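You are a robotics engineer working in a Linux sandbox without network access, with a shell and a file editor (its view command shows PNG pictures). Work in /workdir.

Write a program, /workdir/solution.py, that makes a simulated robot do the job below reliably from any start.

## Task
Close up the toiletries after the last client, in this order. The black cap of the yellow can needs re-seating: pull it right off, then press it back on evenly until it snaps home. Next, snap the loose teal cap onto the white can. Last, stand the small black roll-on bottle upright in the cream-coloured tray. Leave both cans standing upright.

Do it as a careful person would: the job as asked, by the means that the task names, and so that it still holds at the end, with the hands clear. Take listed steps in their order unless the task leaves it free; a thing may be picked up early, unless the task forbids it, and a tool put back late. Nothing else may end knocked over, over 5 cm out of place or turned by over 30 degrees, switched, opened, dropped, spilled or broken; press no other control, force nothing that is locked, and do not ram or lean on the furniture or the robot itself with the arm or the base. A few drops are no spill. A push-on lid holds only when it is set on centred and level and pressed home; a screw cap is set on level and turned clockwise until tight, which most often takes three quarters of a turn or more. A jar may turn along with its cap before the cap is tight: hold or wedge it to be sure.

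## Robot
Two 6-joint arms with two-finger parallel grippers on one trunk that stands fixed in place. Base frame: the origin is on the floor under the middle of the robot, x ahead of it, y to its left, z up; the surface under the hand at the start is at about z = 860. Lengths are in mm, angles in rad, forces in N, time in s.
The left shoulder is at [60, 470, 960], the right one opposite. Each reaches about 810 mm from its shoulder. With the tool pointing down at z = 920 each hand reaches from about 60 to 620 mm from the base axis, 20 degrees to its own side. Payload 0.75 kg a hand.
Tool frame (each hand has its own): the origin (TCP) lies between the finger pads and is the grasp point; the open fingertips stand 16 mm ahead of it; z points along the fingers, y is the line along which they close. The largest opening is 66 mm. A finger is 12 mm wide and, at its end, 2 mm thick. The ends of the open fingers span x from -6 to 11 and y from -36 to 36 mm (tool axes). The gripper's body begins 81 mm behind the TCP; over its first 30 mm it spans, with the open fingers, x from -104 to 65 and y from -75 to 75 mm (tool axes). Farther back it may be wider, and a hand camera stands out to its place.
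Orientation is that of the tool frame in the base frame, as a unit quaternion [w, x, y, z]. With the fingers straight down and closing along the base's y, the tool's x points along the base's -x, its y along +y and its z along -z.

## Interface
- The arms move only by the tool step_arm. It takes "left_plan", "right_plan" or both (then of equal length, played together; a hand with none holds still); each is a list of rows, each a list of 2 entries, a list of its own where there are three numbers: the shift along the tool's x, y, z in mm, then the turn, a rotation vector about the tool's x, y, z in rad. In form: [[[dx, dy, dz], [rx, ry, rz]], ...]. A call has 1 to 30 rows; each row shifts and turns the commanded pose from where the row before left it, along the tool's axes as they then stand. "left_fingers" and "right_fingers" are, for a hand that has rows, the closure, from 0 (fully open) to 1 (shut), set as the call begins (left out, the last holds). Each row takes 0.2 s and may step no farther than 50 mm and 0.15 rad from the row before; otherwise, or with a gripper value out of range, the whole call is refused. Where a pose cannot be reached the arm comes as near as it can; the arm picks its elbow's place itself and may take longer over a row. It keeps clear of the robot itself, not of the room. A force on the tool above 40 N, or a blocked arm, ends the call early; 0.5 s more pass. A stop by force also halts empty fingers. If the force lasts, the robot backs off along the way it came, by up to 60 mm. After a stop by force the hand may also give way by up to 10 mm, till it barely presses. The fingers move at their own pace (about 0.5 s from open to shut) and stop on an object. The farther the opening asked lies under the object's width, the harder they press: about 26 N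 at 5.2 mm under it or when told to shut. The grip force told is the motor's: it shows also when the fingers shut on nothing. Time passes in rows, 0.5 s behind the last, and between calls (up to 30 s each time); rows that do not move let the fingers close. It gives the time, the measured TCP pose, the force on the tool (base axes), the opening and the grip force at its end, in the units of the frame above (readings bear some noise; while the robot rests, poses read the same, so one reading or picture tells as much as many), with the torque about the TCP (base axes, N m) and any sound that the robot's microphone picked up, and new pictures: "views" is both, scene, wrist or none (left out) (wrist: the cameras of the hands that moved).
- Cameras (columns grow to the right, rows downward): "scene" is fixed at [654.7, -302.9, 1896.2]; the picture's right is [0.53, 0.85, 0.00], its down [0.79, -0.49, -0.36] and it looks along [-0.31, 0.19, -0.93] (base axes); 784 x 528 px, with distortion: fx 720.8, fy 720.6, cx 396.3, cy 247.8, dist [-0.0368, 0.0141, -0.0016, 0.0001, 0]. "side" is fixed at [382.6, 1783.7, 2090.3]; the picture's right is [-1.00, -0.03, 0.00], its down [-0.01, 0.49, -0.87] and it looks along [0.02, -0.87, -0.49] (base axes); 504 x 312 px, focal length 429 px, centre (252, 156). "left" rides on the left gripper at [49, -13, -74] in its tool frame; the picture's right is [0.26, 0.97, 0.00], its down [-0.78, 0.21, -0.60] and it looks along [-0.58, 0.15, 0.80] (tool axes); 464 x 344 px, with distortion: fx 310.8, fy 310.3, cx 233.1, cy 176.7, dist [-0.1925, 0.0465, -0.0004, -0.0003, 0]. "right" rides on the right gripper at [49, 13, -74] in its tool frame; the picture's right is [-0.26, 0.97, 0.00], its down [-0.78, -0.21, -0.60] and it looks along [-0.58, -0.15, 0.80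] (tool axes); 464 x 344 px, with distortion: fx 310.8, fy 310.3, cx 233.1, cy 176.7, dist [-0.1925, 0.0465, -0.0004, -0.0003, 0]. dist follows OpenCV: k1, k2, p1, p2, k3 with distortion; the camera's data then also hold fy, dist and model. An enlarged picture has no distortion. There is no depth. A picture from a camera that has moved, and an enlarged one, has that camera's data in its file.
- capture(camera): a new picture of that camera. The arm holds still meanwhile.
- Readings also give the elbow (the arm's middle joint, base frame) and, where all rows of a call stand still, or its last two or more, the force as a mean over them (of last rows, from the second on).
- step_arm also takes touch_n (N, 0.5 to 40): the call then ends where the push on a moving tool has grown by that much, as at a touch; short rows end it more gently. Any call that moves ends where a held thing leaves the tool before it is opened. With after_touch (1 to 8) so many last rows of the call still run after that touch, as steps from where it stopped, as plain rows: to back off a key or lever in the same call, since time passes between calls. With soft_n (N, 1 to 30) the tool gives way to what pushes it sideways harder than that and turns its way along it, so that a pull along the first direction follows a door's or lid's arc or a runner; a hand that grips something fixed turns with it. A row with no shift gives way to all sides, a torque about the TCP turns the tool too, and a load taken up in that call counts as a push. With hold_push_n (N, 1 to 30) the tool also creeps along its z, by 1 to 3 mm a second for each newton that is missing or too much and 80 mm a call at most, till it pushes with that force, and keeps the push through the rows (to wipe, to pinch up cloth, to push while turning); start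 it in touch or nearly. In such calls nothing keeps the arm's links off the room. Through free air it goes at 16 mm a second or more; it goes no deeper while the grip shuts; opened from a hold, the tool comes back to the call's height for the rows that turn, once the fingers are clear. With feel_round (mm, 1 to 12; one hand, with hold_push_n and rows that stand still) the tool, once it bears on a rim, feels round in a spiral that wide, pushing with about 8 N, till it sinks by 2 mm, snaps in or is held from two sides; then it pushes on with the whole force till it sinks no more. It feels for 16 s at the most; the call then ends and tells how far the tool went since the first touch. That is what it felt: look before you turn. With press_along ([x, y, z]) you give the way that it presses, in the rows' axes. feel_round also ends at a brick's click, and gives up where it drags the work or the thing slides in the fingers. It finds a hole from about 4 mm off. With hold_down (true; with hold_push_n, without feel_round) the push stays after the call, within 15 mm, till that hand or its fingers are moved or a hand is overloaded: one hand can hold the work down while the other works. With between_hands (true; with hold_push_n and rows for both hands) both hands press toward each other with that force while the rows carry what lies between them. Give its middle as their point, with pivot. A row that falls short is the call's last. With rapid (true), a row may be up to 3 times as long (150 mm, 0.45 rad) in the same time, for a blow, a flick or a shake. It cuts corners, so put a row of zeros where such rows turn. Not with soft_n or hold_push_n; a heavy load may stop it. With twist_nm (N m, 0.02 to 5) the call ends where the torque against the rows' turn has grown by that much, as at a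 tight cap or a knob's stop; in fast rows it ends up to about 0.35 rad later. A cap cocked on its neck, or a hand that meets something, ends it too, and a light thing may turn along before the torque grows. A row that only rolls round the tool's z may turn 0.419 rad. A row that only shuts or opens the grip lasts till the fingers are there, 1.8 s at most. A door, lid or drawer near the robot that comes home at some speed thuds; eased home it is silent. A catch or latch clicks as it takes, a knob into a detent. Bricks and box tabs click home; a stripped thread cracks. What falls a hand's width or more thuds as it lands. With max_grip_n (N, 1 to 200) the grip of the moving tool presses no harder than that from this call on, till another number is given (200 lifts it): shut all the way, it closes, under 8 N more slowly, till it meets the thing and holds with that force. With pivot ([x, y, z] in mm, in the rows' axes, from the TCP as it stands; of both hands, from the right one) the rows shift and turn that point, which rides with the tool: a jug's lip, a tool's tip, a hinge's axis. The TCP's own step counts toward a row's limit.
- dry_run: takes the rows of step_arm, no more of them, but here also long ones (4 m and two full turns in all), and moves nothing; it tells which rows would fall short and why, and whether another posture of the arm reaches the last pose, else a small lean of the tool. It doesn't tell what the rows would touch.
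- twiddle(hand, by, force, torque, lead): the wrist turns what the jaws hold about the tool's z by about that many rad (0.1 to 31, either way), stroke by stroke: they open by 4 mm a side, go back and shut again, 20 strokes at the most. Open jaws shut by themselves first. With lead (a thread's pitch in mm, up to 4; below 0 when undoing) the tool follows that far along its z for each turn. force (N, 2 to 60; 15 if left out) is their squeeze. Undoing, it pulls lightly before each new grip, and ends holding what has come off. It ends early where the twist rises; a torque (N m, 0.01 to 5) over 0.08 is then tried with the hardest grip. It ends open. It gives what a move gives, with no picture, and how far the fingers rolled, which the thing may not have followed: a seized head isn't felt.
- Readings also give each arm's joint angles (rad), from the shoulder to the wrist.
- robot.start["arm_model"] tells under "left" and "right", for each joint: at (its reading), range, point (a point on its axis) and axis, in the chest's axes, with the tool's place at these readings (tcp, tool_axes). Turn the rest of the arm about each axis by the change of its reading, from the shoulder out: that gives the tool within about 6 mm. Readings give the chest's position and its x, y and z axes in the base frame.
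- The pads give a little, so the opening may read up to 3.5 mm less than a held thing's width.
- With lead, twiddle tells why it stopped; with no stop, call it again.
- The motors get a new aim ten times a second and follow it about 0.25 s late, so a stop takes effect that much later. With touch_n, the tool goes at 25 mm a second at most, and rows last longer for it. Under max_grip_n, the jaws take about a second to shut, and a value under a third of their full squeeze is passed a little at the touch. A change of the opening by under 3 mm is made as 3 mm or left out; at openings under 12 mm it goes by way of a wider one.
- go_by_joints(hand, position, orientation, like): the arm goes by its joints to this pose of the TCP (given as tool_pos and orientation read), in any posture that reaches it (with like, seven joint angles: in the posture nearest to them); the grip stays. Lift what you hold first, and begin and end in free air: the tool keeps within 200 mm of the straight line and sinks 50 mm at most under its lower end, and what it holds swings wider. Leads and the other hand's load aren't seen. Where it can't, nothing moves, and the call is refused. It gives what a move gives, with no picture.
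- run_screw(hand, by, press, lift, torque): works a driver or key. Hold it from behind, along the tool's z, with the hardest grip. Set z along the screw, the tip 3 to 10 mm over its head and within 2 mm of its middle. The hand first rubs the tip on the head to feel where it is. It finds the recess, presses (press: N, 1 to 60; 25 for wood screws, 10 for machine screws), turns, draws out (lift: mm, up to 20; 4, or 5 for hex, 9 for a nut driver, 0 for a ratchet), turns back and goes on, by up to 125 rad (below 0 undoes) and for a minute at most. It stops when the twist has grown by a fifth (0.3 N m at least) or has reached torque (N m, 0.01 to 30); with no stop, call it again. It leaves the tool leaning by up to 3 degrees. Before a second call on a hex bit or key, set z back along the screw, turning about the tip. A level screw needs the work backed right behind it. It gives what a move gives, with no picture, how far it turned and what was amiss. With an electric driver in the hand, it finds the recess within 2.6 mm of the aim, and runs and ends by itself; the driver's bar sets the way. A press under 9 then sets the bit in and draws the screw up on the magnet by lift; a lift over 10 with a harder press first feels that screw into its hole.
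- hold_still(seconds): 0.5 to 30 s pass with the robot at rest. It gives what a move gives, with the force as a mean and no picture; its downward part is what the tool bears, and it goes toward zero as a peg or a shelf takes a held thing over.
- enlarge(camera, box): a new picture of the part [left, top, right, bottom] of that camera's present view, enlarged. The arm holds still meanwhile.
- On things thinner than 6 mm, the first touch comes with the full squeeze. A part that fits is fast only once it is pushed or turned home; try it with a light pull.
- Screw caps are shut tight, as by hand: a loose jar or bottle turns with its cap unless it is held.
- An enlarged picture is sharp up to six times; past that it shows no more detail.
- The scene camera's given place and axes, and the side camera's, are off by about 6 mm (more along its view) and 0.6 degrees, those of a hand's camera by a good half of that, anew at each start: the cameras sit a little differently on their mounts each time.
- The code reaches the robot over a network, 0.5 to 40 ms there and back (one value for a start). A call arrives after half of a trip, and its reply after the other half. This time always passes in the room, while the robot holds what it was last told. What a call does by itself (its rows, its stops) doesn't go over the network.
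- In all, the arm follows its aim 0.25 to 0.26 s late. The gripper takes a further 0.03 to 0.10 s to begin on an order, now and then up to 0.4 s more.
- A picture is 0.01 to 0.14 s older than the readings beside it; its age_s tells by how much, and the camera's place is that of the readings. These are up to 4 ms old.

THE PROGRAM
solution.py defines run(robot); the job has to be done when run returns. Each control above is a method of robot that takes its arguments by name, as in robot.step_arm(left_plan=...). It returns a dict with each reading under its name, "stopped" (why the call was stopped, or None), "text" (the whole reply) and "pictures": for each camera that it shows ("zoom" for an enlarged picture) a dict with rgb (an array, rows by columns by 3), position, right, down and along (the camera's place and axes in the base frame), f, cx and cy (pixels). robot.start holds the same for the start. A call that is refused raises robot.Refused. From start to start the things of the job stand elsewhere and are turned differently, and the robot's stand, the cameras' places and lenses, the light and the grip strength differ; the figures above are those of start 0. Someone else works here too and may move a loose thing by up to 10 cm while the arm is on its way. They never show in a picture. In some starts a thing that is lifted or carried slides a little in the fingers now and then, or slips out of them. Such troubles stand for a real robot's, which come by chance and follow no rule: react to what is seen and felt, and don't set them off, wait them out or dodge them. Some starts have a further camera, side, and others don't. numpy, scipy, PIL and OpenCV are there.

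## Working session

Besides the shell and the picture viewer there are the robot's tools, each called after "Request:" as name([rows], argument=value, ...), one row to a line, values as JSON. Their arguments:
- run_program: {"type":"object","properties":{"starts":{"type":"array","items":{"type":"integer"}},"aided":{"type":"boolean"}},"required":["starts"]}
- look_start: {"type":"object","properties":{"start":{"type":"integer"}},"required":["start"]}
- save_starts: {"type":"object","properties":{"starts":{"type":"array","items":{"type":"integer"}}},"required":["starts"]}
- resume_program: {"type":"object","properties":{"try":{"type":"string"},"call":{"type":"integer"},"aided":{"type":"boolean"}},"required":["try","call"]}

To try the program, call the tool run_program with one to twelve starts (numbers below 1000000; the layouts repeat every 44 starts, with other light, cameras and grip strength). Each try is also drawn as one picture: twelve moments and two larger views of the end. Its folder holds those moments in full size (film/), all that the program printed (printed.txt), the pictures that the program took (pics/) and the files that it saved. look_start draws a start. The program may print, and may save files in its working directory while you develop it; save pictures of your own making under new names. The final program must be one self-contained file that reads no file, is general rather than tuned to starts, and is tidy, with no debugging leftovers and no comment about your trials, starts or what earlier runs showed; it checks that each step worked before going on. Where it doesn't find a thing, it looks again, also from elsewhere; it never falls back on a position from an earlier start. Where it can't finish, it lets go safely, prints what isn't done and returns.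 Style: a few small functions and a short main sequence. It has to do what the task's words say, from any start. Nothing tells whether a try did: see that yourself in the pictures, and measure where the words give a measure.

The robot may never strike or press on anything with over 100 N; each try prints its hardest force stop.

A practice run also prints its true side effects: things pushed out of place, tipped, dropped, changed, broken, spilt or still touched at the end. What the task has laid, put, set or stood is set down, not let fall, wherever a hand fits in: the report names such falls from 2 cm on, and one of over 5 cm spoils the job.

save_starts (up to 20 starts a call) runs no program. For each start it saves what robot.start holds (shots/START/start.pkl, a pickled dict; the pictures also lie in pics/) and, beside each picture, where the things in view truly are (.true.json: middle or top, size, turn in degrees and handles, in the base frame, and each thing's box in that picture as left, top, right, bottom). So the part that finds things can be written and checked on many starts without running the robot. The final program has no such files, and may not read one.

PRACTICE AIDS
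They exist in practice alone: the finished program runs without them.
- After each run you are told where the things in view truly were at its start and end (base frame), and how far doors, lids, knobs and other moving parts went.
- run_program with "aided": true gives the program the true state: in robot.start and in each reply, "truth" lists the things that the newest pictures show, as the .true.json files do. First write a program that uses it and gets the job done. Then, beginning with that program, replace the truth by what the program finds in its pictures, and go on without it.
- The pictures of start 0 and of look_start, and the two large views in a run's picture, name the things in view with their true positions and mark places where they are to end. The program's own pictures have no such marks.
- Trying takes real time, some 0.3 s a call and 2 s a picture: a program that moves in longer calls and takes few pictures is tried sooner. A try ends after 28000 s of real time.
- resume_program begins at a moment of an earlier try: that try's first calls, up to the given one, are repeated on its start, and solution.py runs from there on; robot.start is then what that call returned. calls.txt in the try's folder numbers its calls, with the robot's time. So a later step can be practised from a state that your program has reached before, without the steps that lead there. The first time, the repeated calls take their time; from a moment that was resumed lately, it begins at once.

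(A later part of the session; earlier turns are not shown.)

```bash
cd /workdir/dev; wc -l src/*.py; cat src/a_geo.py; cat src/b_vis.py
```

```text
   45 src/a_geo.py
  237 src/b_vis.py
  218 src/c_arm.py
  179 src/d_plan.py
  303 src/e_job.py
    8 src/x1.py
   17 src/x2.py
   25 src/x3.py
   79 src/z_dev.py
 1111 total
"""Re-seat the yellow can's cap, cap the white can, stand the roll-on bottle in the tray.

Lengths are in mm. Things are found by matching their outlines and colours: roughly in the
scene camera, then closely in the camera of the hand that is about to touch them.
"""
from collections import namedtuple
from functools import cache
from itertools import product

import cv2
import numpy as np
from scipy.spatial.transform import Rotation

DEG = np.pi / 180
UP = np.array([0.0, 0.0, 1.0])
COUNTER = 860


# ---------------------------------------------------------------- geometry

def unit(v):
    return v / np.maximum(np.linalg.norm(v, axis=-1, keepdims=True), 1e-9)


def turn(vector):
    return cv2.Rodrigues(np.array(vector, float))[0]


def turn_vector(R):
    return Rotation.from_matrix(R).as_rotvec()


def turn_between(a, b):
    normal = np.cross(a, b)
    return turn(unit(normal) * np.arctan2(np.linalg.norm(normal), a @ b))


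def heading(yaw):
    return np.array([np.cos(yaw), np.sin(yaw), 0.0])


def aim(yaw, pitch):
    """Tool axes for fingers that point along yaw and dip by pitch, with the camera underneath."""
    return turn(UP * yaw) @ turn([0, np.pi / 2 + pitch, 0])


# ---------------------------------------------------------------- the things

# A colour is (mean, spread) of log brightness, red-green and yellow-blue, against the room's beige.
BLACK = (-1.5, -0.03, -0.15), (0.4, 0.2, 0.25)
YELLOW = (-0.45, 0.18, 0.6), (0.5, 0.15, 0.25)
WHITE = (-0.1, -0.03, -0.1), (0.5, 0.15, 0.22)
STEEL = (-0.64, 0.07, 0.07), (0.25, 0.1, 0.15)
TEAL = (-0.6, -0.55, -0.32), (0.5, 0.2, 0.2)
GREY = (-0.45, -0.09, -0.13), (0.35, 0.1, 0.15)
CREAM = (0.02, 0.03, 0.22), (0.3, 0.1, 0.15)

# A round thing, from its foot up: radius, height, colour of the band above, whether the ring shows.
Thing = namedtuple('Thing', 'name rings')
SEAT = 151.8  # the height of a seated cap's rim on its can
DOME = ((25, 149.6, STEEL, True), (13.6, 164.1, None, False), (6.9, 164.1, WHITE, False), (6.9, 180, WHITE, False))


def cap_rings(colour, z=0):
    return (26, z, colour, True), (26, z + 39.7, colour, False), (20.9, z + 47.5, colour, False)


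YELLOW_CAN = Thing('yellow can', ((25, 0, YELLOW, False), (25, 149.6, None, True)) + cap_rings(BLACK, SEAT))
YELLOW_OPEN = Thing('yellow can', ((25, 0, YELLOW, False),) + DOME)
WHITE_CAN = Thing('white can', ((25, 0, WHITE, False), (25, 149.6, None, True)) + cap_rings(TEAL, SEAT))
WHITE_OPEN = Thing('white can', ((25, 0, WHITE, False),) + DOME)
BLACK_CAP = Thing('black cap', cap_rings(BLACK))
TEAL_CAP = Thing('teal cap', cap_rings(TEAL))
ROLL_ON = Thing('roll-on', ((21, 4.4, None, False), (21, 59.5, BLACK, False), (12.2, 71.5, GREY, True),
                            (12.2, 87.2, GREY, False), (11.3, 88, GREY, False)))
TRAY = Thing('tray', ())

# Where a thing was seen, and how well. The axis of the tray is the direction of its short side.
Sight = namedtuple('Sight', 'score thing foot axis')
SURE = 0.48  # the score of a close look that can be trusted


def model(thing, foot, axis, eye, gap=2.5):
    """What an eye sees of a thing: outline points, their tangents, and points by colour."""
    if thing is TRAY:
        return tray_model(foot, axis)
    height = (eye - foot) @ axis
    toward = eye - foot - height * axis
    far = max(np.linalg.norm(toward), 1e-6)
    frame = np.array([toward / far, np.cross(axis, toward / far), axis])
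    rz = np.array([ring[:2] for ring in thing.rings], float)
    rz = np.vstack([[0, rz[0, 1]], rz, [0, rz[-1, 1]]])
    slope = unit(np.diff(rz, axis=0))

    def ring(r, z, phi):
        return np.stack(np.broadcast_arrays(r * np.cos(phi), r * np.sin(phi), z), -1).reshape(-1, 3)

    def facing(k, phi):
        return slope[k, 1] * (far * np.cos(phi) - rz[k, 0]) - slope[k, 0] * (height - rz[k, 1])

    def in_sight(points):
        ray = unit([far, 0, height] - points)
        probe = points[:, None] + ray[:, None] * np.geomspace(2, 120, 10)[:, None]
        radius = np.interp(probe[..., 2], rz[1:-1, 1] + 1e-6 * np.arange(len(rz) - 2), rz[1:-1, 0], 0, 0)
        return (np.hypot(probe[..., 0], probe[..., 1]) > radius - 0.3).all(1)

    points, tangents, patches = [], [], []
    for k, (r, z, colour, shows) in enumerate(thing.rings, 1):
        phi = np.linspace(-np.pi, np.pi, int(2 * np.pi * r / gap), endpoint=False)
        below, above = facing(k - 1, phi) > 0, facing(k, phi) > 0
        phi = phi[(below | above) if shows else (below ^ above)]
        points.append(ring(r, z, phi))
        tangents.append(ring(1, 0, phi + np.pi / 2))
        cos = (r + slope[k, 0] * (height - z) / slope[k, 1]) / far if slope[k, 1] > 0.2 else 1
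        for side in (np.arccos(cos), -np.arccos(cos)) if abs(cos) < 1 else ():
            band = np.linspace(rz[k], rz[k + 1], max(4, int(np.linalg.norm(rz[k + 1] - rz[k]) / gap)))[1:-1]
            points.append(ring(band[:, 0], band[:, 1], side))
            tangents.append(ring(slope[k, 0], slope[k, 1], np.full(len(band), side)))
        if colour:
            phi = np.linspace(-np.pi, np.pi, 12, endpoint=False)
            band = np.linspace(rz[k], rz[k + 1], 5)[1:-1]
            skin = ring(band[:, :1], band[:, 1:], phi[facing(k, phi) > 0.2 * np.hypot(far, height - z)])
            patches.append((colour, foot + skin[in_sight(skin)] @ frame))
    points, tangents = np.vstack(points), np.vstack(tangents)
    keep = in_sight(points) & (np.linalg.norm(np.cross(tangents, unit([far, 0, height] - points)), axis=1) > 0.25)
    return foot + points[keep] @ frame, tangents[keep] @ frame, patches


def tray_model(foot, axis):
    """Both edges of the tray's rim, and its floor."""
    axes = np.array([axis, np.cross(UP, axis), UP])
    along = np.linspace(-0.85, 0.85, 9)[:, None]
    points, tangents = [], []
    for half, k, sign in product(((85, 100), (79, 94)), (0, 1), (1, -1)):
        points.append(UP * 45 + sign * half[k] * axes[k] + along * half[1 - k] * axes[1 - k])
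        tangents.append(np.tile(axes[1 - k], (len(along), 1)))
    floor = np.array(list(product((-45, 0, 45), (-55, 0, 55), (4,)))) @ axes
    return foot + np.vstack(points), np.vstack(tangents), [(CREAM, foot + floor)]


# ---------------------------------------------------------------- seeing

class View:
    """A picture with its camera; free marks the pixels that the robot does not cover."""
    PAD = 250

    def __init__(self, picture, beige=None):
        self.picture = picture
        self.eye = np.array(picture['position'], float)
        self.axes = np.array([picture[k] for k in ('right', 'down', 'along')], float)
        light = np.log(cv2.GaussianBlur(picture['rgb'].astype(np.float32), (0, 0), 0.7) + 25)
        tone = light @ np.float32([[1 / 3, 1.5, 0.75], [1 / 3, -1.5, 0.75], [1 / 3, 0, -1.5]])
        self.beige = np.median(tone[tone[..., 0] >= np.median(tone[..., 0])], axis=0) if beige is None else beige
        self.tone = tone - self.beige
        self.free = np.pad(np.ones(np.array(tone.shape[:2]) - 6, np.uint8), 3)
        self.maps = {}

    def project(self, points):
        c = self.picture
        d = (points - self.eye) @ self.axes.T
        xy = d[..., :2] / np.maximum(d[..., 2:], 1)
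        k1, k2 = c.get('dist', (0, 0))[:2]
        r2 = np.minimum((xy ** 2).sum(-1, keepdims=True), 2)
        return xy * (1 + k1 * r2 + k2 * r2 ** 2) * [c['f'], c.get('fy', c['f'])] + [c['cx'], c['cy']]

    def outline(self, points, tangents):
        uv = self.project(points)
        return uv, unit(self.project(points + 0.1 * tangents) - uv)[:, ::-1] * [1, -1]

    def hide(self, points):
        hull = cv2.convexHull(self.project(points).clip(-3000, 3000).astype(np.int32))
        cv2.polylines(cv2.fillConvexPoly(self.free, hull, 0), [hull], True, 0, 4)
        self.maps = {}

    def shows(self, uv):
        u, v = np.moveaxis(np.rint(uv).astype(int), -1, 0)
        return self.free[v.clip(0, len(self.free) - 1), u.clip(0, self.free.shape[1] - 1)] > 0

    def sample(self, uv):
        return cv2.remap(self.tone, uv.astype(np.float32), None, cv2.INTER_LINEAR, borderMode=cv2.BORDER_REPLICATE)

    def edge_map(self, direction):
        """How clearly each pixel is an edge that faces this way, counted in twelfths of a half turn."""
        if direction not in self.maps:
            gx, gy = (cv2.Sobel(self.tone, cv2.CV_32F, dx, 1 - dx) / 8 for dx in (1, 0))
            c, s = np.float32(heading(direction * np.pi / 12)[:2])
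            step = (np.linalg.norm(gx * c + gy * s, axis=2) - 2 * np.linalg.norm(gy * c - gx * s, axis=2)).clip(0)
            self.maps[direction] = np.pad(cv2.GaussianBlur(step / (step + 0.03), (0, 0), 1.3) * self.free, self.PAD)
        return self.maps[direction]

    def colour_map(self, colour):
        if colour not in self.maps:
            misfit = (((self.tone - np.float32(colour[0])) / np.float32(colour[1])) ** 2).sum(2)
            self.maps[colour] = np.pad(np.exp(-misfit / 4) * self.free, self.PAD)
        return self.maps[colour]

    def sweep(self, points, tangents, patches, reach):
        """How well a model's edges and colours agree with the picture, for each shift of it in pixels."""
        def total(maps, uv):
            corner = np.rint(uv).astype(int) + self.PAD - reach
            side = 2 * reach + 1
            return sum((m[v:v + side, u:u + side] for m, (u, v) in zip(maps, corner)
                        if 0 <= u <= m.shape[1] - side and 0 <= v <= m.shape[0] - side), np.zeros((side, side), 'f'))
        uv, normal = self.outline(points, tangents)
        bins = np.rint(np.arctan2(normal[:, 1], normal[:, 0]) / np.pi * 12).astype(int) % 12
        edges = total(map(self.edge_map, bins), uv) / len(uv)
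        colours = sum(total([self.colour_map(c)] * len(p), self.project(p)) for c, p in patches)
        return edges, colours / max(1, sum(len(p) for _, p in patches))

    def steps(self, uv, normal, reach):
        """Offset and strength of the edges that cross each point's normal."""
        offset = np.arange(-reach - 1, reach + 1.01, 0.5)
        line = uv[:, None] + offset[:, None] * normal[:, None]
        tone = sum(self.sample(line + k * normal[:, None, ::-1] * [1, -1]) for k in (-1.5, 0, 1.5)) / 3
        step = np.linalg.norm(tone[:, 2:] - tone[:, :-2], axis=2)
        a, b, c = step[:, :-2], step[:, 1:-1], step[:, 2:]
        peak = (b > a) & (b >= c) & self.shows(line[:, 2:-2])
        return offset[2:-2] + 0.25 * (a - c) / np.minimum(a - 2 * b + c, -1e-9), peak * b / (b + 0.03)


def slide(view, sight, span, ways, gap=4):
    """Shift a sight by up to span along two ways, to where the picture agrees best with it."""
    shape = model(sight.thing, sight.foot, sight.axis, view.eye, gap)
    middle = shape[0][np.linalg.norm(view.project(shape[0]) - view.project(view.eye + view.axes[2]), axis=1).argmin()]
    reach = min(int(span * view.picture['f'] / np.linalg.norm(middle - view.eye)) + 2, 110)
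    edges, colours = view.sweep(*shape, reach)
    score = edges * (colours + 0.2)
    row, column = np.unravel_index(score.argmax(), score.shape)
    pixels = view.project(middle + ways) - view.project(middle)
    move = np.linalg.lstsq(pixels.T, [column - reach, row - reach], rcond=None)[0] @ ways
    return sight._replace(score=float(score[row, column]), foot=sight.foot + move)


def ranked(sights):
    return sorted(sights, key=lambda sight: -sight.score)


def scan(view, thing):
    """The likeliest places on the whole counter for a thing."""
    cells = [np.array([x, y, COUNTER], float) for x in range(260, 780, 100) for y in range(-650, 500, 100)]
    axes = [heading(yaw * DEG) for yaw in range(0, 180, 5)] if thing is TRAY else [UP]
    rough = [slide(view, Sight(0, thing, foot, axis), 70, np.eye(3)[:2])
             for foot in cells if view.shows(view.project(foot)) for axis in axes]
    return ranked(slide(view, sight, 8, np.eye(3)[:2]) for sight in ranked(rough)[:20])


def refine(view, sight, sway):
    """Pull a sight onto the nearest edges; sway is about how far its axis may be off."""
    thing, foot, axis = sight[1:]
    tilts = np.linalg.svd(axis[None])[2][1:]
    prior = np.diag([15.0 ** -2] * 3 + [sway ** -2] * 2)
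    for reach in (8, 6, 4, 3, 2, 2):
        points, tangents, _ = model(thing, foot, axis, view.eye)
        uv, normal = view.outline(points, tangents)
        seen = view.shows(uv)
        if seen.sum() < 15:
            return sight._replace(score=0)
        points, uv, normal = points[seen], uv[seen], normal[seen]
        offset, strength = view.steps(uv, normal, reach + 2)
        middle = foot + axis * ((points - foot) @ axis).mean()
        moves = [*np.eye(3), *(np.cross(tilt, points - middle) for tilt in tilts)]
        J = np.stack([((view.project(points + 1e-4 * m) - uv) * normal).sum(1) * 1e4 for m in moves], 1)
        change, undo = np.zeros(5), np.r_[0, 0, 0, tilts @ np.cross(axis, sight.axis)]
        for spread in reach / np.array([1.5, 2.2, 3]):
            weight = strength ** 2 * np.exp(-0.5 * ((offset - (J @ change)[:, None]) / spread) ** 2) / 4
            pick = np.arange(len(uv)), weight.argmax(1)
            change = np.linalg.solve((J.T * weight[pick]) @ J + prior, J.T @ (weight * offset)[pick] + prior @ undo)
        R = turn(change[3:] @ tilts)
        foot, axis = middle + change[:3] + R @ (foot - middle), R @ axis
    agreement = strength[pick] * np.exp(-0.5 * (offset[pick] - J @ change) ** 2)
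    return Sight(float(agreement.sum() / (len(uv) + 6)), thing, foot, axis)


def locate(view, sight, span, sway):
    """Find a thing in a close view, within span of where it is expected and about sway of its lean."""
    top = sight.thing.rings[-1][1] - 25
    centre = sight.foot + top * sight.axis
    ray = unit(centre - view.eye)
    axes = [turn(ray * roll) @ sight.axis for roll in np.arange(-5, 6) * 0.035 if abs(roll) <= 1.5 * sway]
    rough = [ranked(slide(view, sight._replace(foot=centre + ray * depth - top * axis, axis=axis), span, view.axes[:2], 2.5)
                    for axis in axes)[0] for depth in np.linspace(-span, span, 2 * int(span / 5) + 3)]
    return ranked(refine(view, guess, sway) for guess in rough)[0]
```

```bash
cd /workdir/dev; cat src/c_arm.py; cat src/d_plan.py
```

```text
# ---------------------------------------------------------------- the arms

SHOULDER = {'left': np.array([60.0, 470, 960]), 'right': np.array([60.0, -470, 960])}
OTHER = {'left': 'right', 'right': 'left'}
UPPER_ARM, FOREARM, HAND = np.array([60.0, 0, 300]), 300.0, 199.3
SPAN = np.linalg.norm(UPPER_ARM) + FOREARM
LOW, HIGH = np.array([[-3.05, -1.81, 0.04, -3.05, -1.83, -3.05], [3.05, 1.22, 3.1, 3.05, 2.19, 3.05]])
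STIFFNESS = np.array([60, 230, 230, 78, 45, 10]) * 1000.0  # N mm / rad
LAG = np.array([-3, -2, -2, -3, -2, -3]) / 1000  # rad that a rising joint trails its command
# The open hand as boxes (lowest and highest corner, tool axes), from the fingertips back to the wrist.
BOXES = np.array([[[-8, -38, 0], [11, 38, 16]], [[-16, -55, -22], [15, 55, 0]], [[-30, -75, -81], [16, 75, -22]],
                  [[30, -35, -81], [60, 35, -67]], [[-104, -75, -125], [65, 75, -81]], [[-45, -45, -230], [45, 45, -125]]])
# Edges of a finger that its camera sees, and a hull round the finger; y counts from the pad.
FINGER_EDGES = (((10.2, 0.3, 16.4), (-1.5, 0.3, 16.4), 6), ((-1.5, 0.3, 16.4), (-18.1, 4.9, -29.3), 30),
                ((13.5, 16, -12.2), (8.3, 4.3, 14), 20))
FINGER_HULL = np.array([(11, -0.7, 17), (-2.5, -0.7, 17), (-26, 5.5, -48), (-10, 40, -35), (15, 22, -22), (9, 3, 17)])
STILL = [[0, 0, 0], [0, 0, 0]]


class Trouble(Exception):
    """Something did not go as it should."""


def mirror(hand):
    return np.array([-1, 1, 1, -1, 1, -1]) if hand == 'left' else np.ones(6)


def forward(hand, q):
    """The tool's pose at these joint angles."""
    q = q * mirror(hand)
    R = turn(UP * q[0]) @ turn([0, q[1], 0])
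    elbow = SHOULDER[hand] + R @ UPPER_ARM
    R = R @ turn([0, q[2] - np.pi / 2, 0])
    wrist = elbow + FOREARM * R[:, 0]
    R = R @ turn([q[3], 0, 0]) @ turn([0, q[4], 0]) @ turn([q[5], 0, 0])
    return wrist + HAND * R[:, 0], R @ turn([0, np.pi / 2, 0])


def inverse(hand, pose, near=None):
    """Joint angles for a pose; out of reach, those of the stretched arm.

    The wrist is set nearest to near, or else by the tool's pitch alone, so that it never flips with a load.
    """
    wrist = pose[0] - HAND * pose[1][:, 2] - SHOULDER[hand]
    far, upper = np.clip(np.linalg.norm(wrist), 20, SPAN - 0.2), SPAN - FOREARM
    yaw, rise = np.arctan2(wrist[1], wrist[0]), np.arctan2(wrist[2], np.hypot(*wrist[:2]))
    lean = np.arctan2(*UPPER_ARM[::-2]) - rise - np.arccos((upper ** 2 + far ** 2 - FOREARM ** 2) / (2 * upper * far))
    dip = np.arccos((FOREARM ** 2 + far ** 2 - upper ** 2) / (2 * FOREARM * far)) - rise
    M = aim(yaw, dip - np.pi / 2).T @ pose[1] @ turn([0, -np.pi / 2, 0])
    both = [mirror(hand) * [yaw, lean, dip - lean + np.pi / 2, np.arctan2(s * M[1, 0], -s * M[2, 0]),
                            s * np.arccos(np.clip(M[0, 0], -1, 1)), np.arctan2(s * M[0, 1], s * M[0, 2])] for s in (1, -1)]
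    return both[int(pose[1][2, 2] > -0.4)] if near is None else min(both, key=lambda q: np.abs(q - near)[3:].sum())


def spare_reach(hand, pose):
    return SPAN - np.linalg.norm(pose[0] - HAND * pose[1][:, 2] - SHOULDER[hand])


def bearing(hand, point):
    return np.arctan2(*(point - SHOULDER[hand])[1::-1])


def between(start, goal, step=15, angle=0.08):
    """Poses along the straight way from start to goal, start left out."""
    shift, twist = goal[0] - start[0], turn_vector(start[1].T @ goal[1])
    count = int(max(np.linalg.norm(shift) / step, np.linalg.norm(twist) / angle)) + 1
    return [(start[0] + shift * t, start[1] @ turn(twist * t)) for t in np.arange(1, count + 1) / count]


def moved(pose, shift):
    return pose[0] + shift, pose[1]


def raised(sight, height):
    return sight._replace(foot=sight.foot + height * sight.axis)


def to_tool(pose, sight):
    return sight._replace(foot=pose[1].T @ (sight.foot - pose[0]), axis=pose[1].T @ sight.axis)


def to_base(pose, sight):
    return sight._replace(foot=pose[0] + pose[1] @ sight.foot, axis=pose[1] @ sight.axis)


class Arm:
    """One arm. Its joints are soft and stick, so each command is set off by the lag that it will have."""

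    def __init__(self, robot, hand):
        self.robot, self.hand, self.heard = robot, hand, set()
        self.read(robot.start)
        self.command, self.lag = self.pose, LAG
        self.load, self.aloft, self.engaged = None, False, False
        picture = robot.start['pictures'][hand]
        view = View(picture)
        self.beige, self.axes = view.beige, view.axes @ self.pose[1]
        self.eye = self.pose[1].T @ (view.eye - self.pose[0]) - self.finger_offset(view)

    def read(self, reply):
        w, x, y, z = reply[self.hand + '_orientation']
        self.pose = np.array(reply[self.hand + '_tool_pos']), Rotation.from_quat([x, y, z, w]).as_matrix()
        self.q = inverse(self.hand, self.pose, np.delete(reply[self.hand + '_joint angles'], 2))
        self.width = reply[self.hand + '_gripper_width']
        self.heard |= {sound for sound in ('pop', 'snap') if sound in reply['text']}

    def on_finger(self, points, side):
        return self.pose[0] + (points + [0, self.width / 2, 0]) * [1, side, 1] @ self.pose[1].T

    def finger_offset(self, view):
        """How far the fingers lie from where the camera's given mount puts them, in tool axes."""
        points, tangents = [], []
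        for side, (a, b, count) in product((1, -1), FINGER_EDGES):
            points.append(self.on_finger(np.linspace(a, b, count + 2)[1:-1], side))
            tangents.append(np.gradient(points[-1], axis=0) * side)
        uv, normal = view.outline(np.vstack(points), np.vstack(tangents))
        points, normal, offset = np.vstack(points)[view.shows(uv)], normal[view.shows(uv)], np.zeros(3)
        for span, width in ((10, 3), (1.5, 1)):
            trials = offset + span * np.mgrid[-1:1.01:0.1, -1:1.01:0.1, -1:1.01:0.2].reshape(3, -1).T
            uv = view.project(points + (trials @ self.pose[1].T)[:, None])
            contrast = view.sample(uv + width * normal) - view.sample(uv - width * normal)
            offset = trials[np.abs(np.tanh(contrast[..., 0]).mean(1)).argmax()]
        return offset

    def look(self):
        p, R = self.pose
        picture = self.robot.capture(camera=self.hand)['pictures'][self.hand]
        right, down, along = self.axes @ R.T
        view = View(dict(picture, position=p + R @ self.eye, right=right, down=down, along=along), self.beige)
        hull = np.linspace(FINGER_HULL, np.roll(FINGER_HULL, -1, 0), 10).reshape(-1, 3)
        for side in (1, -1):
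            view.hide(self.on_finger(hull, side))
        return view

    def band(self, q):
        """How far each joint's command must turn back before the joint follows."""
        radius = np.linalg.norm((forward(self.hand, q)[0] - SHOULDER[self.hand])[:2])
        return np.array([6, 0.075 * radius + 1, 16, 6, 12, 6]) / 1000

    def lag_at(self, q):
        """What the joints will trail by when they come to q; one that stays keeps what it has."""
        band, now = self.band(q), self.q - inverse(self.hand, self.command, self.q)
        return np.where(np.abs(q - self.q) > 0.0015, self.lag + band * (q < self.q), now.clip(self.lag, self.lag + band))

    def rows(self, poses):
        rows = []
        for goal in poses:
            for p, R in between(self.command, goal, 45, 0.14):
                p0, R0 = self.command
                rows.append([(R0.T @ (p - p0)).tolist(), turn_vector(R0.T @ R).tolist()])
                self.command = p, R
        return rows

    def jump(self, pose):
        """Go by the joints, through free air."""
        q, self.lag = inverse(self.hand, pose), LAG
        q = np.clip(q - self.lag_at(q), LOW, HIGH)
        p, R = forward(self.hand, q)
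        x, y, z, w = Rotation.from_matrix(R).as_quat().tolist()
        try:
            reply = self.robot.go_by_joints(hand=self.hand, position=p.tolist(), orientation=[w, x, y, z],
                                            like=np.insert(q, 2, 0).tolist())
        except self.robot.Refused:
            steps = int(np.abs(q - self.q).max() / 0.1) + 2
            return play({self: [forward(self.hand, q) for q in np.linspace(self.q, q, steps)[1:]]})
        self.command = p, R
        take_in(reply, [self])

    def glide(self, pose, step=15, free=True):
        """Go straight; in free air, learn from what is left over."""
        path, q = [], self.q
        for waypoint in between(self.pose, pose, max(step, np.linalg.norm(pose[0] - self.pose[0]) / 20)):
            q = inverse(self.hand, waypoint, q)
            path.append(q)
        lag, moving = self.lag_at(q), np.abs(q - self.q) > 0.0015
        play({self: [forward(self.hand, np.clip(q - lag, LOW, HIGH)) for q in path]})
        if free:
            self.lag = np.clip(self.lag + 0.8 * moving * (self.q - q), -0.03, 0.03)

    def settle(self, pose, within=2.0):
        for _ in range(3):
            self.glide(pose)
            if np.linalg.norm(self.pose[0] - pose[0]) < within:
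                break

    def straining(self, q, force):
        """The command under which the tool, stuck at q, bears on something with this force."""
        here = forward(self.hand, q)[0]
        J = np.array([forward(self.hand, q + dq)[0] - here for dq in 1e-5 * np.eye(6)]) * 1e5
        wind_up = J @ force / STIFFNESS
        lag = self.lag + self.band(q) * (1 - np.tanh(wind_up / 0.003)) / 2
        return forward(self.hand, np.clip(q + wind_up - lag, LOW, HIGH))

    def fingers(self, closure):
        take_in(self.robot.step_arm(**{self.hand + '_plan': [STILL] * 4, self.hand + '_fingers': closure}), [self])


def take_in(reply, arms):
    """Update arms from a reply; a stop or a lost load is trouble."""
    cut_short = reply['stopped'] or ('short by' in reply['text'] and 'a pose was out of reach')
    for arm in arms:
        arm.read(reply)
        if cut_short:
            arm.command = arm.pose
        if arm.load and (arm.width < 2 * arm.load.thing.rings[0][0] - 12 or 'left the tool' in reply['text']):
            cut_short, arm.load = f'the {arm.load.thing.name} slipped in the fingers', None
    if cut_short:
        raise Trouble(cut_short)


def play(paths):
    """Command each arm through its poses, all in one call."""
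    plans = {arm.hand + '_plan': arm.rows(poses) for arm, poses in paths.items()}
    count = max(map(len, plans.values()))
    plans = {name: rows + [STILL] * (count - len(rows)) for name, rows in plans.items()}
    for first in range(0, count, 30):
        take_in(next(iter(paths)).robot.step_arm(**{name: rows[first:first + 30] for name, rows in plans.items()}), paths)


# ---------------------------------------------------------------- planning

# The fingers hold a thing this high above its foot; they point along yaw and dip by pitch.
Grip = namedtuple('Grip', 'height yaw pitch')
ENOUGH = 30  # a margin beyond which more is no better

# Ways to hold a thing, as (cost, height, pitch).
CAN_STYLES = [(abs(pitch - 12) / 6 + (height - 100) / 12, height, pitch * DEG) for height in (100, 120) for pitch in (0, 6, 12, 18)]
CAP_STYLES = [(abs(pitch - 42) / 5 + height - 25, height, pitch * DEG) for height in (25, 28) for pitch in (30, 34, 38, 42, 48, 54)]
BOTTLE_STYLES = [(abs(pitch - 65) / 8, 38, pitch * DEG) for pitch in range(40, 91, 10)]


def choose(options, margins):
    """Of (cost, option) pairs the one whose least margin, less its cost, is greatest, with that value."""
    best = -np.inf, None
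    for cost, option in sorted(options, key=lambda pair: pair[0]):
        value = ENOUGH - cost
        if value <= best[0]:
            break
        for margin in margins(option):
            value = min(value, margin - cost)
            if value <= best[0]:
                break
        else:
            best = value, option
    return best


def jointly(*values):
    """The value of a plan with two parts: mostly that of the worse."""
    return min(values) + 0.3 * (max(values) - ENOUGH)


def surface(sight):
    if sight.thing is TRAY:
        return tray_model(sight.foot, sight.axis)[0]
    r, z = np.array([ring[:2] for ring in sight.thing.rings], float).T
    heights, phi = np.linspace(0, z[-1], int(z[-1] / 20) + 2)[:, None], np.arange(10) * np.pi / 5
    r = np.interp(heights, z, r)
    points = np.stack(np.broadcast_arrays(r * np.cos(phi), r * np.sin(phi), heights), -1).reshape(-1, 3)
    return sight.foot + points @ turn_between(UP, sight.axis).T


def room(pose, obstacles, load=None):
    """The least gap between a hand, with its load, and the obstacles or the counter."""
    local = (obstacles - pose[0]) @ pose[1]
    gap = np.linalg.norm(np.maximum(BOXES[:, :1] - local, local - BOXES[:, 1:]).clip(0), axis=2).min()
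    if load:
        height = (local - load.foot) @ load.axis
        aside = np.linalg.norm(local - load.foot - height[:, None] * load.axis, axis=1) - load.thing.rings[0][0]
        gap = min(gap, np.hypot(aside.clip(0), np.maximum(-height, height - load.thing.rings[-1][1]).clip(0)).min())
    return min(gap, pose[0][2] + (BOXES[3:] * pose[1][2]).min(1).sum(1).min() - COUNTER + 8)


def margins_along(hand, poses, obstacles, load=None):
    """How far these poses stay from the end of the reach, a straight wrist, the joints' stops and the obstacles."""
    for pose in poses:
        yield 1.2 * (spare_reach(hand, pose) - 5)
        q = inverse(hand, pose)
        yield 100 * min(abs(q[4]), (q - LOW).min(), (HIGH - q).min())
        yield room(pose, obstacles, load)


def hold_pose(sight, grip):
    return sight.foot + grip.height * sight.axis, turn_between(UP, sight.axis) @ aim(grip.yaw, grip.pitch)


def place_pose(load, goal, yaw):
    """The pose, pointing along yaw, that puts a load's foot and axis where the goal's are."""
    R = aim(yaw, np.arctan2(-load.axis[2], -load.axis[0]))
    R = turn_between(R @ load.axis, goal.axis) @ R
    return goal.foot - R @ load.foot, R


def yaw_of(pose):
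    return np.arctan2(-pose[1][0, 1], pose[1][1, 1])


def short_of(pose, back, up):
    return moved(pose, up * UP - back * heading(yaw_of(pose)))


def drawn_back(pose):
    return moved(pose, -70 * pose[1][:, 2])


def way_in(hand, pose):
    """Where a hand stops to look on its way to a grip."""
    return [short_of(pose, back, up) for back, up in ((90, 30), (45, 12), (12, 2))]


def way_up(hand, pose):
    return [moved(pose, up * UP) for up in (35, 70)]


def way_off(hand, pose):
    return way_in(hand, pose) + way_up(hand, pose)


def way_on(hand, pose):
    """The way to seat a cap begins off to one side, where the cap does not hide the can."""
    R = aim(yaw_of(pose), 44 * DEG)
    return [(pose[0] + R @ [0, -110 if hand == 'left' else 110, -115], R), *way_off(hand, pose)]


def swings(pitch):
    """How far a hand may point aside from straight out of its shoulder, as (cost, angle)."""
    return [(abs(swing) * (0.03 + 0.15 * np.cos(pitch)), swing * DEG) for swing in range(-90, 91, 10)]


def plan_grip(hand, sight, height, pitch, way, obstacles, beside=None):
    """The best way round for a hand at a thing; beside is the yaw of the other hand, if that is there too."""
    def margins(grip):
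        if beside is not None:
            yield abs(grip.yaw - beside) / DEG - 60
        pose = hold_pose(sight, grip)
        yield from margins_along(hand, [pose, *way(hand, pose)], obstacles)
        yield room(drawn_back(pose), obstacles)
    return choose([(cost, Grip(height, bearing(hand, sight.foot) + swing, pitch)) for cost, swing in swings(pitch)], margins)


def plan_best(styles, plan, hands=SHOULDER):
    """Of what plan gives for each hand and style, as (value, result), the best."""
    plan = cache(plan)
    value, best = choose([(cost, (hand, *style)) for hand in hands for cost, *style in styles], lambda x: [plan(*x)[0]])
    return value, plan(*best)[1]


def plan_transfer(cell, sight, goal, styles, way):
    """An arm and its grips to take a thing and to put it at a goal."""
    def plan(hand, height, pitch):
        first, pick = plan_grip(hand, sight, height, pitch, way_in, at_sight)
        second, place = plan_grip(hand, goal, height, pitch, way, at_goal)
        return jointly(first, second), (cell.arms[hand], pick, place)
    at_sight, at_goal = cell.obstacles(sight), cell.obstacles(sight, goal)
    return plan_best(styles, plan)


def plan_pull(cell, can):
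    """One arm and its grip on a can, and the other arm and its grip on the cap."""
    @cache
    def on_cap(hand, beside):
        return plan_best(CAP_STYLES[:6], lambda hand, height, pitch: plan_grip(
            hand, can, SEAT + height - 1, pitch, way_off, obstacles, beside), [hand])

    def plan(hand, height, pitch):
        first, hold = plan_grip(hand, can, height, pitch, way_in, obstacles)
        second, pull = on_cap(OTHER[hand], round(hold.yaw, 1))
        return jointly(min(first + 5, ENOUGH), second), (cell.arms[hand], hold, cell.arms[OTHER[hand]], pull)
    obstacles = cell.obstacles(can)
    return plan_best(CAN_STYLES, plan)


def plan_slide(cell, can, goal):
    """An arm and its grips at both ends, to slide a can over the counter to a goal."""
    def grips(hand, height, pitch, swing):
        return [Grip(height, bearing(hand, end.foot) + swing, pitch) for end in (can, goal)]

    def margins(option):
        hand, (start, end) = option[0], map(hold_pose, (can, goal), grips(*option))
        yield from margins_along(hand, [start, end, *way_in(hand, start), *way_in(hand, end)], obstacles)
        yield from margins_along(hand, between(start, end, 25, 0.2), obstacles, to_tool(start, can))
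    obstacles = cell.obstacles(can)
    value, best = choose([(cost + more, (hand, height, pitch, swing)) for hand in SHOULDER
                          for cost, height, pitch in CAN_STYLES for more, swing in swings(pitch)], margins)
    return value, (cell.arms[best[0]], *grips(*best))


def plan_spot(cell, can, plan):
    """Where a can had best stand for the work that plan lays out; mostly where it is."""
    def margins(spot):
        sliding = ENOUGH if spot is can else plan_slide(cell, can, spot)[0]
        yield sliding
        yield jointly(sliding, plan(spot)[0])
    front = min(sight.foot[0] for sight in cell.seen.values()) + 20
    spots = [(7 + np.hypot(x, y) / 45, can._replace(foot=can.foot + [x, y, 0]))
             for x in range(0, -241, -30) for y in range(-240, 241, 30) if can.foot[0] + x >= front or x == 0]
    return choose([(0, can), *spots], margins)[1]
```

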